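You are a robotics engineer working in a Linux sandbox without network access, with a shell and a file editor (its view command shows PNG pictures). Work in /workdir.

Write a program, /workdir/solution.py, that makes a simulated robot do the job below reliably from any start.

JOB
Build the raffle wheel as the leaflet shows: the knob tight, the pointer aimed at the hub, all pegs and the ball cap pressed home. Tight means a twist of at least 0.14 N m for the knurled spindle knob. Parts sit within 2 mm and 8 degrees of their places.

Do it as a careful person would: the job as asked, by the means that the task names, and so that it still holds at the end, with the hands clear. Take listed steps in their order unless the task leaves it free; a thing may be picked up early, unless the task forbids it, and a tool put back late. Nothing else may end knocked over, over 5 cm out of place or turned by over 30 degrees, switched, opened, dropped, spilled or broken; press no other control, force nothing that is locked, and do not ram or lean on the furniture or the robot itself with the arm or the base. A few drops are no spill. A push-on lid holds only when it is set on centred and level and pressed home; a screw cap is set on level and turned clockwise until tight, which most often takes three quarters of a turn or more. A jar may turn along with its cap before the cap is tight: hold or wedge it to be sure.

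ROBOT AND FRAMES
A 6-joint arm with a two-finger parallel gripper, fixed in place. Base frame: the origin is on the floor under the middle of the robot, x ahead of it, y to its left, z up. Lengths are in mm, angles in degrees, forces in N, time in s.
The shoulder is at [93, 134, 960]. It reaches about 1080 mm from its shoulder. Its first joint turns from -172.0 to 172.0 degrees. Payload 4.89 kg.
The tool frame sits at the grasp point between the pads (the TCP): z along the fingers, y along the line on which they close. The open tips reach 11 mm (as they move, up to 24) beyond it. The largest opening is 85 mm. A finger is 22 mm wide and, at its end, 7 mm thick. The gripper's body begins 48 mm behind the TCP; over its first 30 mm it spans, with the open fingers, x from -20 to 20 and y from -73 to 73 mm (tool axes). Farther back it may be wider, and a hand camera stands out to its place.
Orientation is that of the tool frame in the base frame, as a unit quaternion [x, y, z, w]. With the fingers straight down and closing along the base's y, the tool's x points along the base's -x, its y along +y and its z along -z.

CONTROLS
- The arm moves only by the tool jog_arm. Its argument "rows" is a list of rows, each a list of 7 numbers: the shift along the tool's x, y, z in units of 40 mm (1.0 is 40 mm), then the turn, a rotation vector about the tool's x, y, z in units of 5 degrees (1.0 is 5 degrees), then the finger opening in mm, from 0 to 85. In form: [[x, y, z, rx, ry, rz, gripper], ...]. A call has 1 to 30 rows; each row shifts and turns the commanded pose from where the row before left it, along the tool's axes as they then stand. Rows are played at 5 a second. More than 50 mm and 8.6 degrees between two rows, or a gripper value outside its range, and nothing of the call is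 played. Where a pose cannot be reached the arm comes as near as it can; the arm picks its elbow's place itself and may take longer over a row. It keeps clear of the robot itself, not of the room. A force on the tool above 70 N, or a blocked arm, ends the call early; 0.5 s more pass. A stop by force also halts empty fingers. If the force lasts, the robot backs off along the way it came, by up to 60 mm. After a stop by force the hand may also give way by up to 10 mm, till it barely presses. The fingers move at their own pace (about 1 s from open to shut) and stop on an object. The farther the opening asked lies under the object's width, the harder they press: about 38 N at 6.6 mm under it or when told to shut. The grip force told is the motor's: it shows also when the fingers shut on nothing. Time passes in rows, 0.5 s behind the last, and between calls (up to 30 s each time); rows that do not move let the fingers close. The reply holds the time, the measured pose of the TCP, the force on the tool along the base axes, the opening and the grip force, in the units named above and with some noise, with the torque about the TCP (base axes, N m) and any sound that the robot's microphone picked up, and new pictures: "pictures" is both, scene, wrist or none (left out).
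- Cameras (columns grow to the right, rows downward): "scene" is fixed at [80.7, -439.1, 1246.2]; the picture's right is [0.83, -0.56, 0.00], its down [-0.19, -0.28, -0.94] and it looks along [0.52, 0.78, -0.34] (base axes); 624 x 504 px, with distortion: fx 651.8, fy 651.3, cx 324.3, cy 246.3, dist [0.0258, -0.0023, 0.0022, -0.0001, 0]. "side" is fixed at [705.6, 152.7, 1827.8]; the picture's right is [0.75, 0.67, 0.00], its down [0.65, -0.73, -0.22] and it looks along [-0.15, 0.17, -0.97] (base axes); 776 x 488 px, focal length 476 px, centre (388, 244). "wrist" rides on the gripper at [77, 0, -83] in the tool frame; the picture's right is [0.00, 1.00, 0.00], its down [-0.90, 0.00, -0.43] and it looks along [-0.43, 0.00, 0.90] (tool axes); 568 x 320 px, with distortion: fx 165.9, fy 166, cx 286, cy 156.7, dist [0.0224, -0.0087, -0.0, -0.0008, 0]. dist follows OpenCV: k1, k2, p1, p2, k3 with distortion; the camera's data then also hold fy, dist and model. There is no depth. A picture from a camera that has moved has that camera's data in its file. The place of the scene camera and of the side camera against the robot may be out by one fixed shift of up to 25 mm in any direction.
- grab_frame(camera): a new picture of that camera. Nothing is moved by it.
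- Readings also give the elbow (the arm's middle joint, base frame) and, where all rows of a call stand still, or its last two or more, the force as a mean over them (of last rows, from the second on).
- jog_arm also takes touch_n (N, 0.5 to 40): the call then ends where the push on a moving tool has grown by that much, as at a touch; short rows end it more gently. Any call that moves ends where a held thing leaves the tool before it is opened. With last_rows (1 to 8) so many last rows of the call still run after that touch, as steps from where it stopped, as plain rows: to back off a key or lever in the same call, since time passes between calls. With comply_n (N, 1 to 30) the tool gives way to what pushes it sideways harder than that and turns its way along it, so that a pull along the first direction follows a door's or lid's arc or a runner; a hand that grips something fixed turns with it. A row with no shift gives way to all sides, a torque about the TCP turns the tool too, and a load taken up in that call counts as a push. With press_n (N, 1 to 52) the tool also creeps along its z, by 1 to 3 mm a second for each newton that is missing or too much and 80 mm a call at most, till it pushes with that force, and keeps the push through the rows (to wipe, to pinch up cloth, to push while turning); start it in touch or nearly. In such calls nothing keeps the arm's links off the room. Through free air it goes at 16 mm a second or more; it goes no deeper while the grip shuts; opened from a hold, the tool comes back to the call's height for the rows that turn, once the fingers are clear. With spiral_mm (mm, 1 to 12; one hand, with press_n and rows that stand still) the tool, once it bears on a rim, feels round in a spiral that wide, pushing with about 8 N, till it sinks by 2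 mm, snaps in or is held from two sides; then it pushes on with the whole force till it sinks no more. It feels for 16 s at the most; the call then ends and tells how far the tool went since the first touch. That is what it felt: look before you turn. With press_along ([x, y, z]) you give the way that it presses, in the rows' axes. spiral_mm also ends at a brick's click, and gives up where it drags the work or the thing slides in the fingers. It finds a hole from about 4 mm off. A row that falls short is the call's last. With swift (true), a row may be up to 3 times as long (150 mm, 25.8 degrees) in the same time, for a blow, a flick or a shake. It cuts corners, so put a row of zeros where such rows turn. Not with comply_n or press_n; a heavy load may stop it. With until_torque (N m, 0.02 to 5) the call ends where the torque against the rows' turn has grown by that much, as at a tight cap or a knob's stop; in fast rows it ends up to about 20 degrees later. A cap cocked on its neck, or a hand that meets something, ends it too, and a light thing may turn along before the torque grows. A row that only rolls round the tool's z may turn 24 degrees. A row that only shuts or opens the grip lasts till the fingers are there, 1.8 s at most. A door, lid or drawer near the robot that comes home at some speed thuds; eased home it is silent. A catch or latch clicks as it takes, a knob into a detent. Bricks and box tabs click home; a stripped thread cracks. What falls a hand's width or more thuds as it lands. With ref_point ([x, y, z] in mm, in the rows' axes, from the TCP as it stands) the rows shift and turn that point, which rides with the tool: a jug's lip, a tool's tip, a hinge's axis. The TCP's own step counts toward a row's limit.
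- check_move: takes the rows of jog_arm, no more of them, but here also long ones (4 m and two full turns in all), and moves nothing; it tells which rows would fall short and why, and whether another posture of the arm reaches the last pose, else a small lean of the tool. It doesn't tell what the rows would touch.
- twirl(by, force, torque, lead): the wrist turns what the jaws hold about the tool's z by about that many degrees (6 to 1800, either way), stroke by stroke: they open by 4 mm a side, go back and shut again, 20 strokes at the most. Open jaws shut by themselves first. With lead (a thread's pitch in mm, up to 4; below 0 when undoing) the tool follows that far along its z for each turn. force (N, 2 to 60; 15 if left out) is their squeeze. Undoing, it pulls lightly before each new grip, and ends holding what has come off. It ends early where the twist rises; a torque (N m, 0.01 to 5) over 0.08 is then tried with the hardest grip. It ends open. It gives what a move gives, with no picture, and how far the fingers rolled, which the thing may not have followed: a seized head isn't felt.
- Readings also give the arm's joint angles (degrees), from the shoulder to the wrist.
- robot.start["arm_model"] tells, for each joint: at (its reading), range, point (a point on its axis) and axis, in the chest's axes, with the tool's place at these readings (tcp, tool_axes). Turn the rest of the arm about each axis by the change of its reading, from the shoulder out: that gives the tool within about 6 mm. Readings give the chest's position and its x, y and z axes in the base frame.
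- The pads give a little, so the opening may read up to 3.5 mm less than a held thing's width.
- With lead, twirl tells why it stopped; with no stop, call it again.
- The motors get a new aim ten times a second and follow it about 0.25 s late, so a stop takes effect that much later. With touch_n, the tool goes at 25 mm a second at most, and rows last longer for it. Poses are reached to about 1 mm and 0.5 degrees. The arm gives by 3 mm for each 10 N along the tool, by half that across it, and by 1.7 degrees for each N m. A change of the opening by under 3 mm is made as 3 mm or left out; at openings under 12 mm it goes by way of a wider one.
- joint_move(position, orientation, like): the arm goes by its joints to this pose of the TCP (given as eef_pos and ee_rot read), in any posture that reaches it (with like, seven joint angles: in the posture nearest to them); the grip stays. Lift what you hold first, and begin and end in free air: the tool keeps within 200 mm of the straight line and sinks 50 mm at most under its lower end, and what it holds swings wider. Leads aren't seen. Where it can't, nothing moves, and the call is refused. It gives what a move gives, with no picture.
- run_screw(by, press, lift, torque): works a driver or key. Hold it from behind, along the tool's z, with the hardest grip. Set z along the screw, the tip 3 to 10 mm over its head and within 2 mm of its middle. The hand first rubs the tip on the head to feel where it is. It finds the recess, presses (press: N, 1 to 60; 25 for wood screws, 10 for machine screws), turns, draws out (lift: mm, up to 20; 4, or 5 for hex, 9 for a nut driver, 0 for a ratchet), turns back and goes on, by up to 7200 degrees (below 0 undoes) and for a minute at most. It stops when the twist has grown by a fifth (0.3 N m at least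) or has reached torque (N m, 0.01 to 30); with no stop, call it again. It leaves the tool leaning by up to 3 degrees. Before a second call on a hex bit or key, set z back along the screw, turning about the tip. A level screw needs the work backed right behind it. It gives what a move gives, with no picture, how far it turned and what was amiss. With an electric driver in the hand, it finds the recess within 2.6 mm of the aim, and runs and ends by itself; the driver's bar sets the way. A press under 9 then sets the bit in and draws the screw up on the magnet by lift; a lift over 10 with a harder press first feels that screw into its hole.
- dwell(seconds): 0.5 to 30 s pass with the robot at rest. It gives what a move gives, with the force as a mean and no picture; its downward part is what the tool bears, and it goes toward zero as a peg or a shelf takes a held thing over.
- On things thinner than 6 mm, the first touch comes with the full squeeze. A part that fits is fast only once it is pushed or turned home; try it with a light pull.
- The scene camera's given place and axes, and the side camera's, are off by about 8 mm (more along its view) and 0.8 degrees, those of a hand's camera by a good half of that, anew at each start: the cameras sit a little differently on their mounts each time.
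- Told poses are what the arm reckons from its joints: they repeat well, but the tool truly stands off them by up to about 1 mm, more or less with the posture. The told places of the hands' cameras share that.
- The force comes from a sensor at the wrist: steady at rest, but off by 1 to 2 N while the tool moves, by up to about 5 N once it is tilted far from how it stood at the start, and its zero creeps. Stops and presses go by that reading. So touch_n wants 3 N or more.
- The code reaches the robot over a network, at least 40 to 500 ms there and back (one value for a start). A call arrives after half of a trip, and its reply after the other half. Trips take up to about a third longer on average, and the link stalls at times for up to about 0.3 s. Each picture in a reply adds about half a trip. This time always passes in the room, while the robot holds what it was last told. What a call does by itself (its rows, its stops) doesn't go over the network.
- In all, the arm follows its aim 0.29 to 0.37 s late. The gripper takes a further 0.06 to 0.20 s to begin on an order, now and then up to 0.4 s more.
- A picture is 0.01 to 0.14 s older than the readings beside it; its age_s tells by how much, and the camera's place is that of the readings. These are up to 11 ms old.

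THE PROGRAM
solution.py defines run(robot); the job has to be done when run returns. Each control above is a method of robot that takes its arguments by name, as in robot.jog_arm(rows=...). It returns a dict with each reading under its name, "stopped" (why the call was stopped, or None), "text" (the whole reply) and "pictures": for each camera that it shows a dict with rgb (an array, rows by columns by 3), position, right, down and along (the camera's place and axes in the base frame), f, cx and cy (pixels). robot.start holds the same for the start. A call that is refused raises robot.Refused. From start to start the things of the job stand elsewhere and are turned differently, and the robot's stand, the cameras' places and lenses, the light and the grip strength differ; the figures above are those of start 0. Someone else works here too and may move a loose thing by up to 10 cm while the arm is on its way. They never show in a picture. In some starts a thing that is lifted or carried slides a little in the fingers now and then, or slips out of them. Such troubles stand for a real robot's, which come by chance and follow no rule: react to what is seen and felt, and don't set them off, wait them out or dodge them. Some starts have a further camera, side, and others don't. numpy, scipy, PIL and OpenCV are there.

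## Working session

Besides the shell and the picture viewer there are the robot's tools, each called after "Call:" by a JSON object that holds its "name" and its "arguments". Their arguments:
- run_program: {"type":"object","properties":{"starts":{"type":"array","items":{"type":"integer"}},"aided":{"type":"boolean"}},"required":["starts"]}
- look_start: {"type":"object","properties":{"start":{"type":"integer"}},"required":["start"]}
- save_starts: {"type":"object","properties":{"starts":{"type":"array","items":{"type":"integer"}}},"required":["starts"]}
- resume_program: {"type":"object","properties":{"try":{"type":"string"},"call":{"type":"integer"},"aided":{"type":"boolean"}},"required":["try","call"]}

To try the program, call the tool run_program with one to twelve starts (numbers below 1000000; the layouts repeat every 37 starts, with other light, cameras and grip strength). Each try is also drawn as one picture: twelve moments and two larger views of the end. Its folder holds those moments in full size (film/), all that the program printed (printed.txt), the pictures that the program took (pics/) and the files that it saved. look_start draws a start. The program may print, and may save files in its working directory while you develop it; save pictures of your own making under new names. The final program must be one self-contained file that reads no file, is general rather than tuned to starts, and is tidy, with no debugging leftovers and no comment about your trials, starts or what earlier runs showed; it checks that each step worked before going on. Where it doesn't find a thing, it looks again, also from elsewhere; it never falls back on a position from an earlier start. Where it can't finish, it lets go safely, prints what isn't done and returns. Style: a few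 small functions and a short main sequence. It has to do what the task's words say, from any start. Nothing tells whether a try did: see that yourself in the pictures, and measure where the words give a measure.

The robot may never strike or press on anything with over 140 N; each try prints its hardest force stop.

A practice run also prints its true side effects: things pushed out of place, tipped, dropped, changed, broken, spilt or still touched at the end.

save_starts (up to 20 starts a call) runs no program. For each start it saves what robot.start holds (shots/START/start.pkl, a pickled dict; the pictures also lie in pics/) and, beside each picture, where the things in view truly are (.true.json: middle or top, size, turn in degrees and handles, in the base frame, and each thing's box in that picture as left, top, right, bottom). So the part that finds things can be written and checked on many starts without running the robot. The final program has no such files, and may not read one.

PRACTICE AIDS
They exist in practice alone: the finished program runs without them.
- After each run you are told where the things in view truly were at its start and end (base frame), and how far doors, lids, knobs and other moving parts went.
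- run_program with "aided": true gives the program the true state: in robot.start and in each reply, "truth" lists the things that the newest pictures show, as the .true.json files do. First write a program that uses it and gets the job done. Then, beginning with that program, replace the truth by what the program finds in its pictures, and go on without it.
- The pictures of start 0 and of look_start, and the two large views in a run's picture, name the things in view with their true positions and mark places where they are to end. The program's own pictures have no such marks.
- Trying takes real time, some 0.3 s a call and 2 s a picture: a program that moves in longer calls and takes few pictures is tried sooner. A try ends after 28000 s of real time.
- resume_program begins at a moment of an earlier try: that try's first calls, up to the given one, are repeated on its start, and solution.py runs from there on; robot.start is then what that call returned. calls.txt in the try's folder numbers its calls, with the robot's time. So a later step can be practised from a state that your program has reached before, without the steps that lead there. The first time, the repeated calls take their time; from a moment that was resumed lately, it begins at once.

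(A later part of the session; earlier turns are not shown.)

View /tmp/a.png

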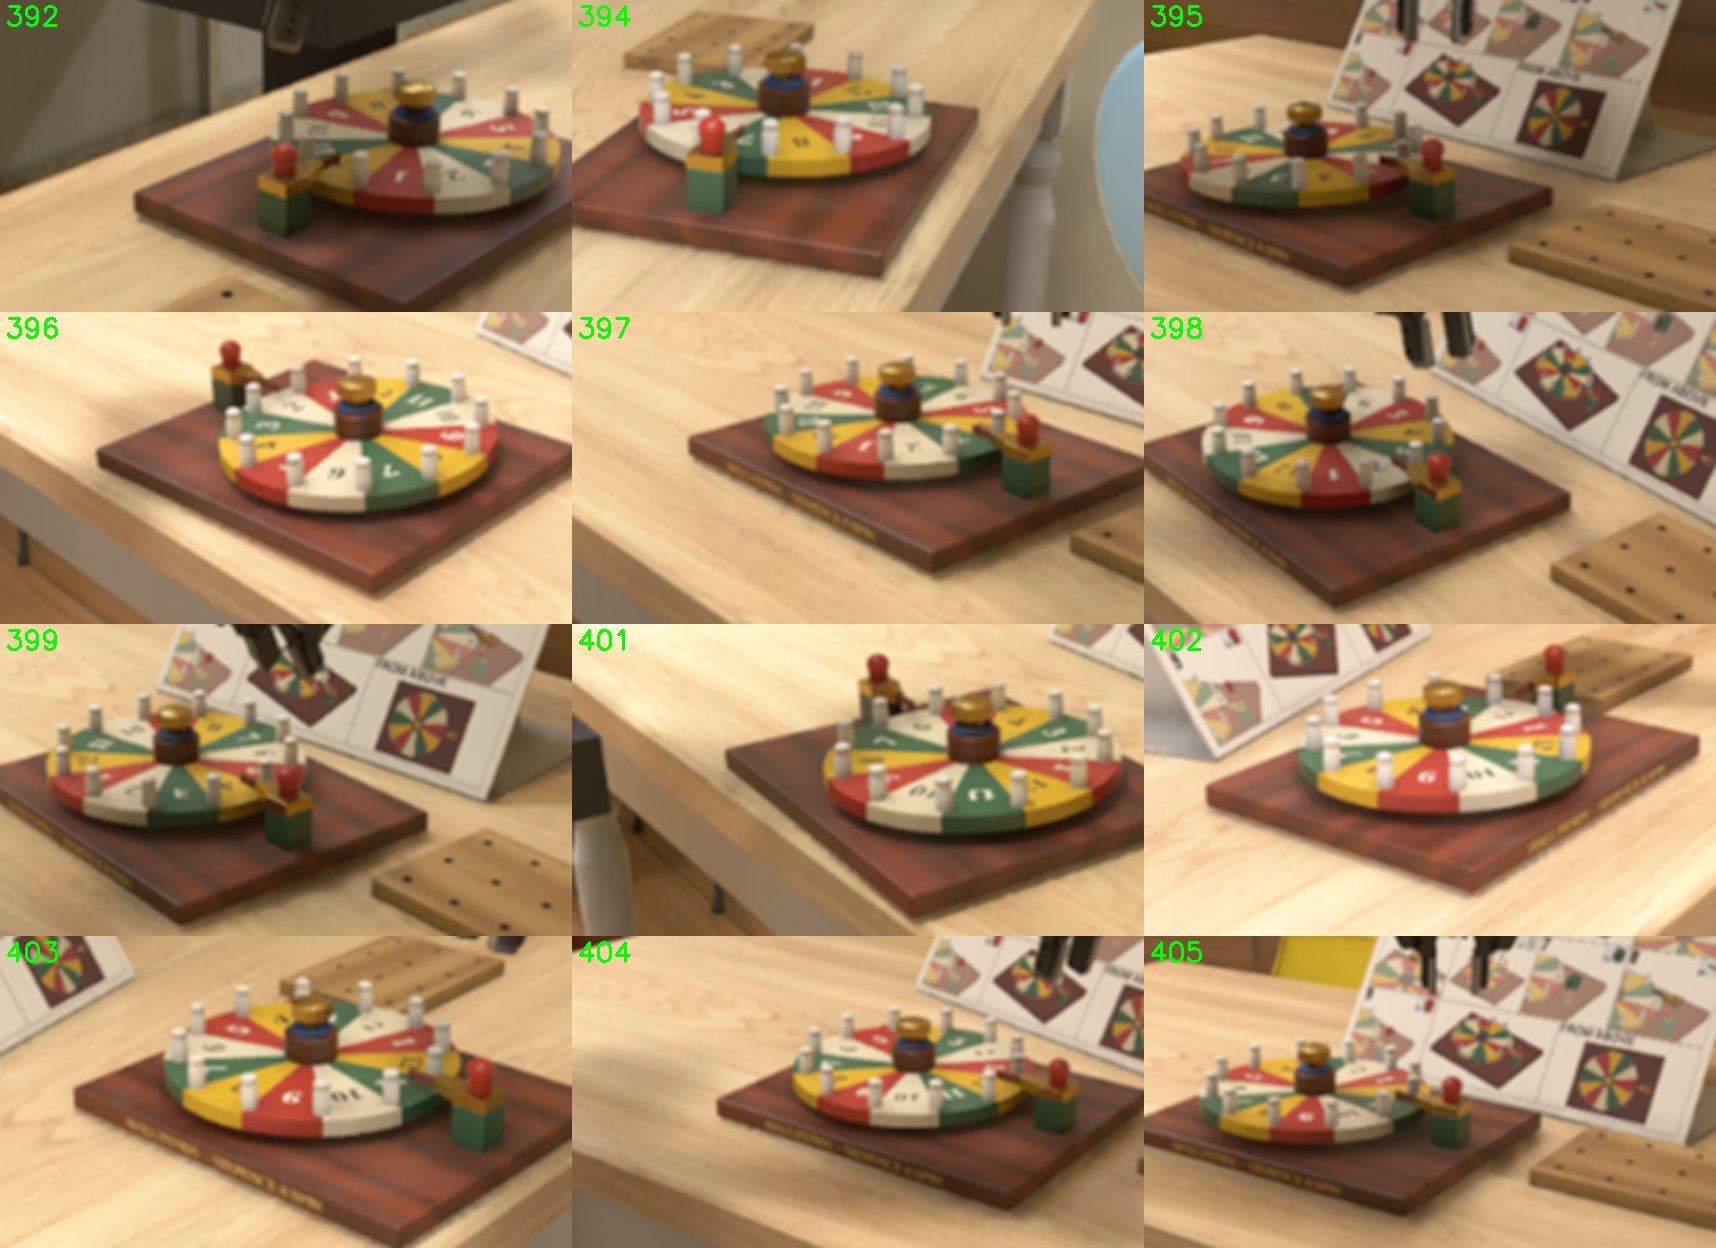

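```bash
cd /workdir && cmp solution.py dev/final_049.py && cmp solution.py runs/049_start405/solution.py && echo "same as tested"; grep -nE "open\(|pickle|truth|dbg|imwrite|json|TODO|trial|earlier run|layout" solution.py; grep -n "print(" solution.py; python - <<'E'
import ast,re
s=open('/workdir/solution.py').read(); t=ast.parse(s)
names=[n.name for n in ast.walk(t) if isinstance(n,(ast.FunctionDef,ast.ClassDef))]+[x.id for n in t.body if isinstance(n,ast.Assign) for tt in n.targets for x in ast.walk(tt) if isinstance(x,ast.Name)]
print('unused:',[n for n in names if len(re.findall(r'\b'+n+r'\b',s))<2 and not n.startswith('__')])
E
```

```text
same as tested
1638:        print(f"Could not lay the part down: {setback}")
1655:            print(f"Setback: {setback}")
1659:    print(f"Not done: {', '.join(bench.steps_left())}" if bench.steps_left() else "The raffle wheel is built.")
unused: []
```

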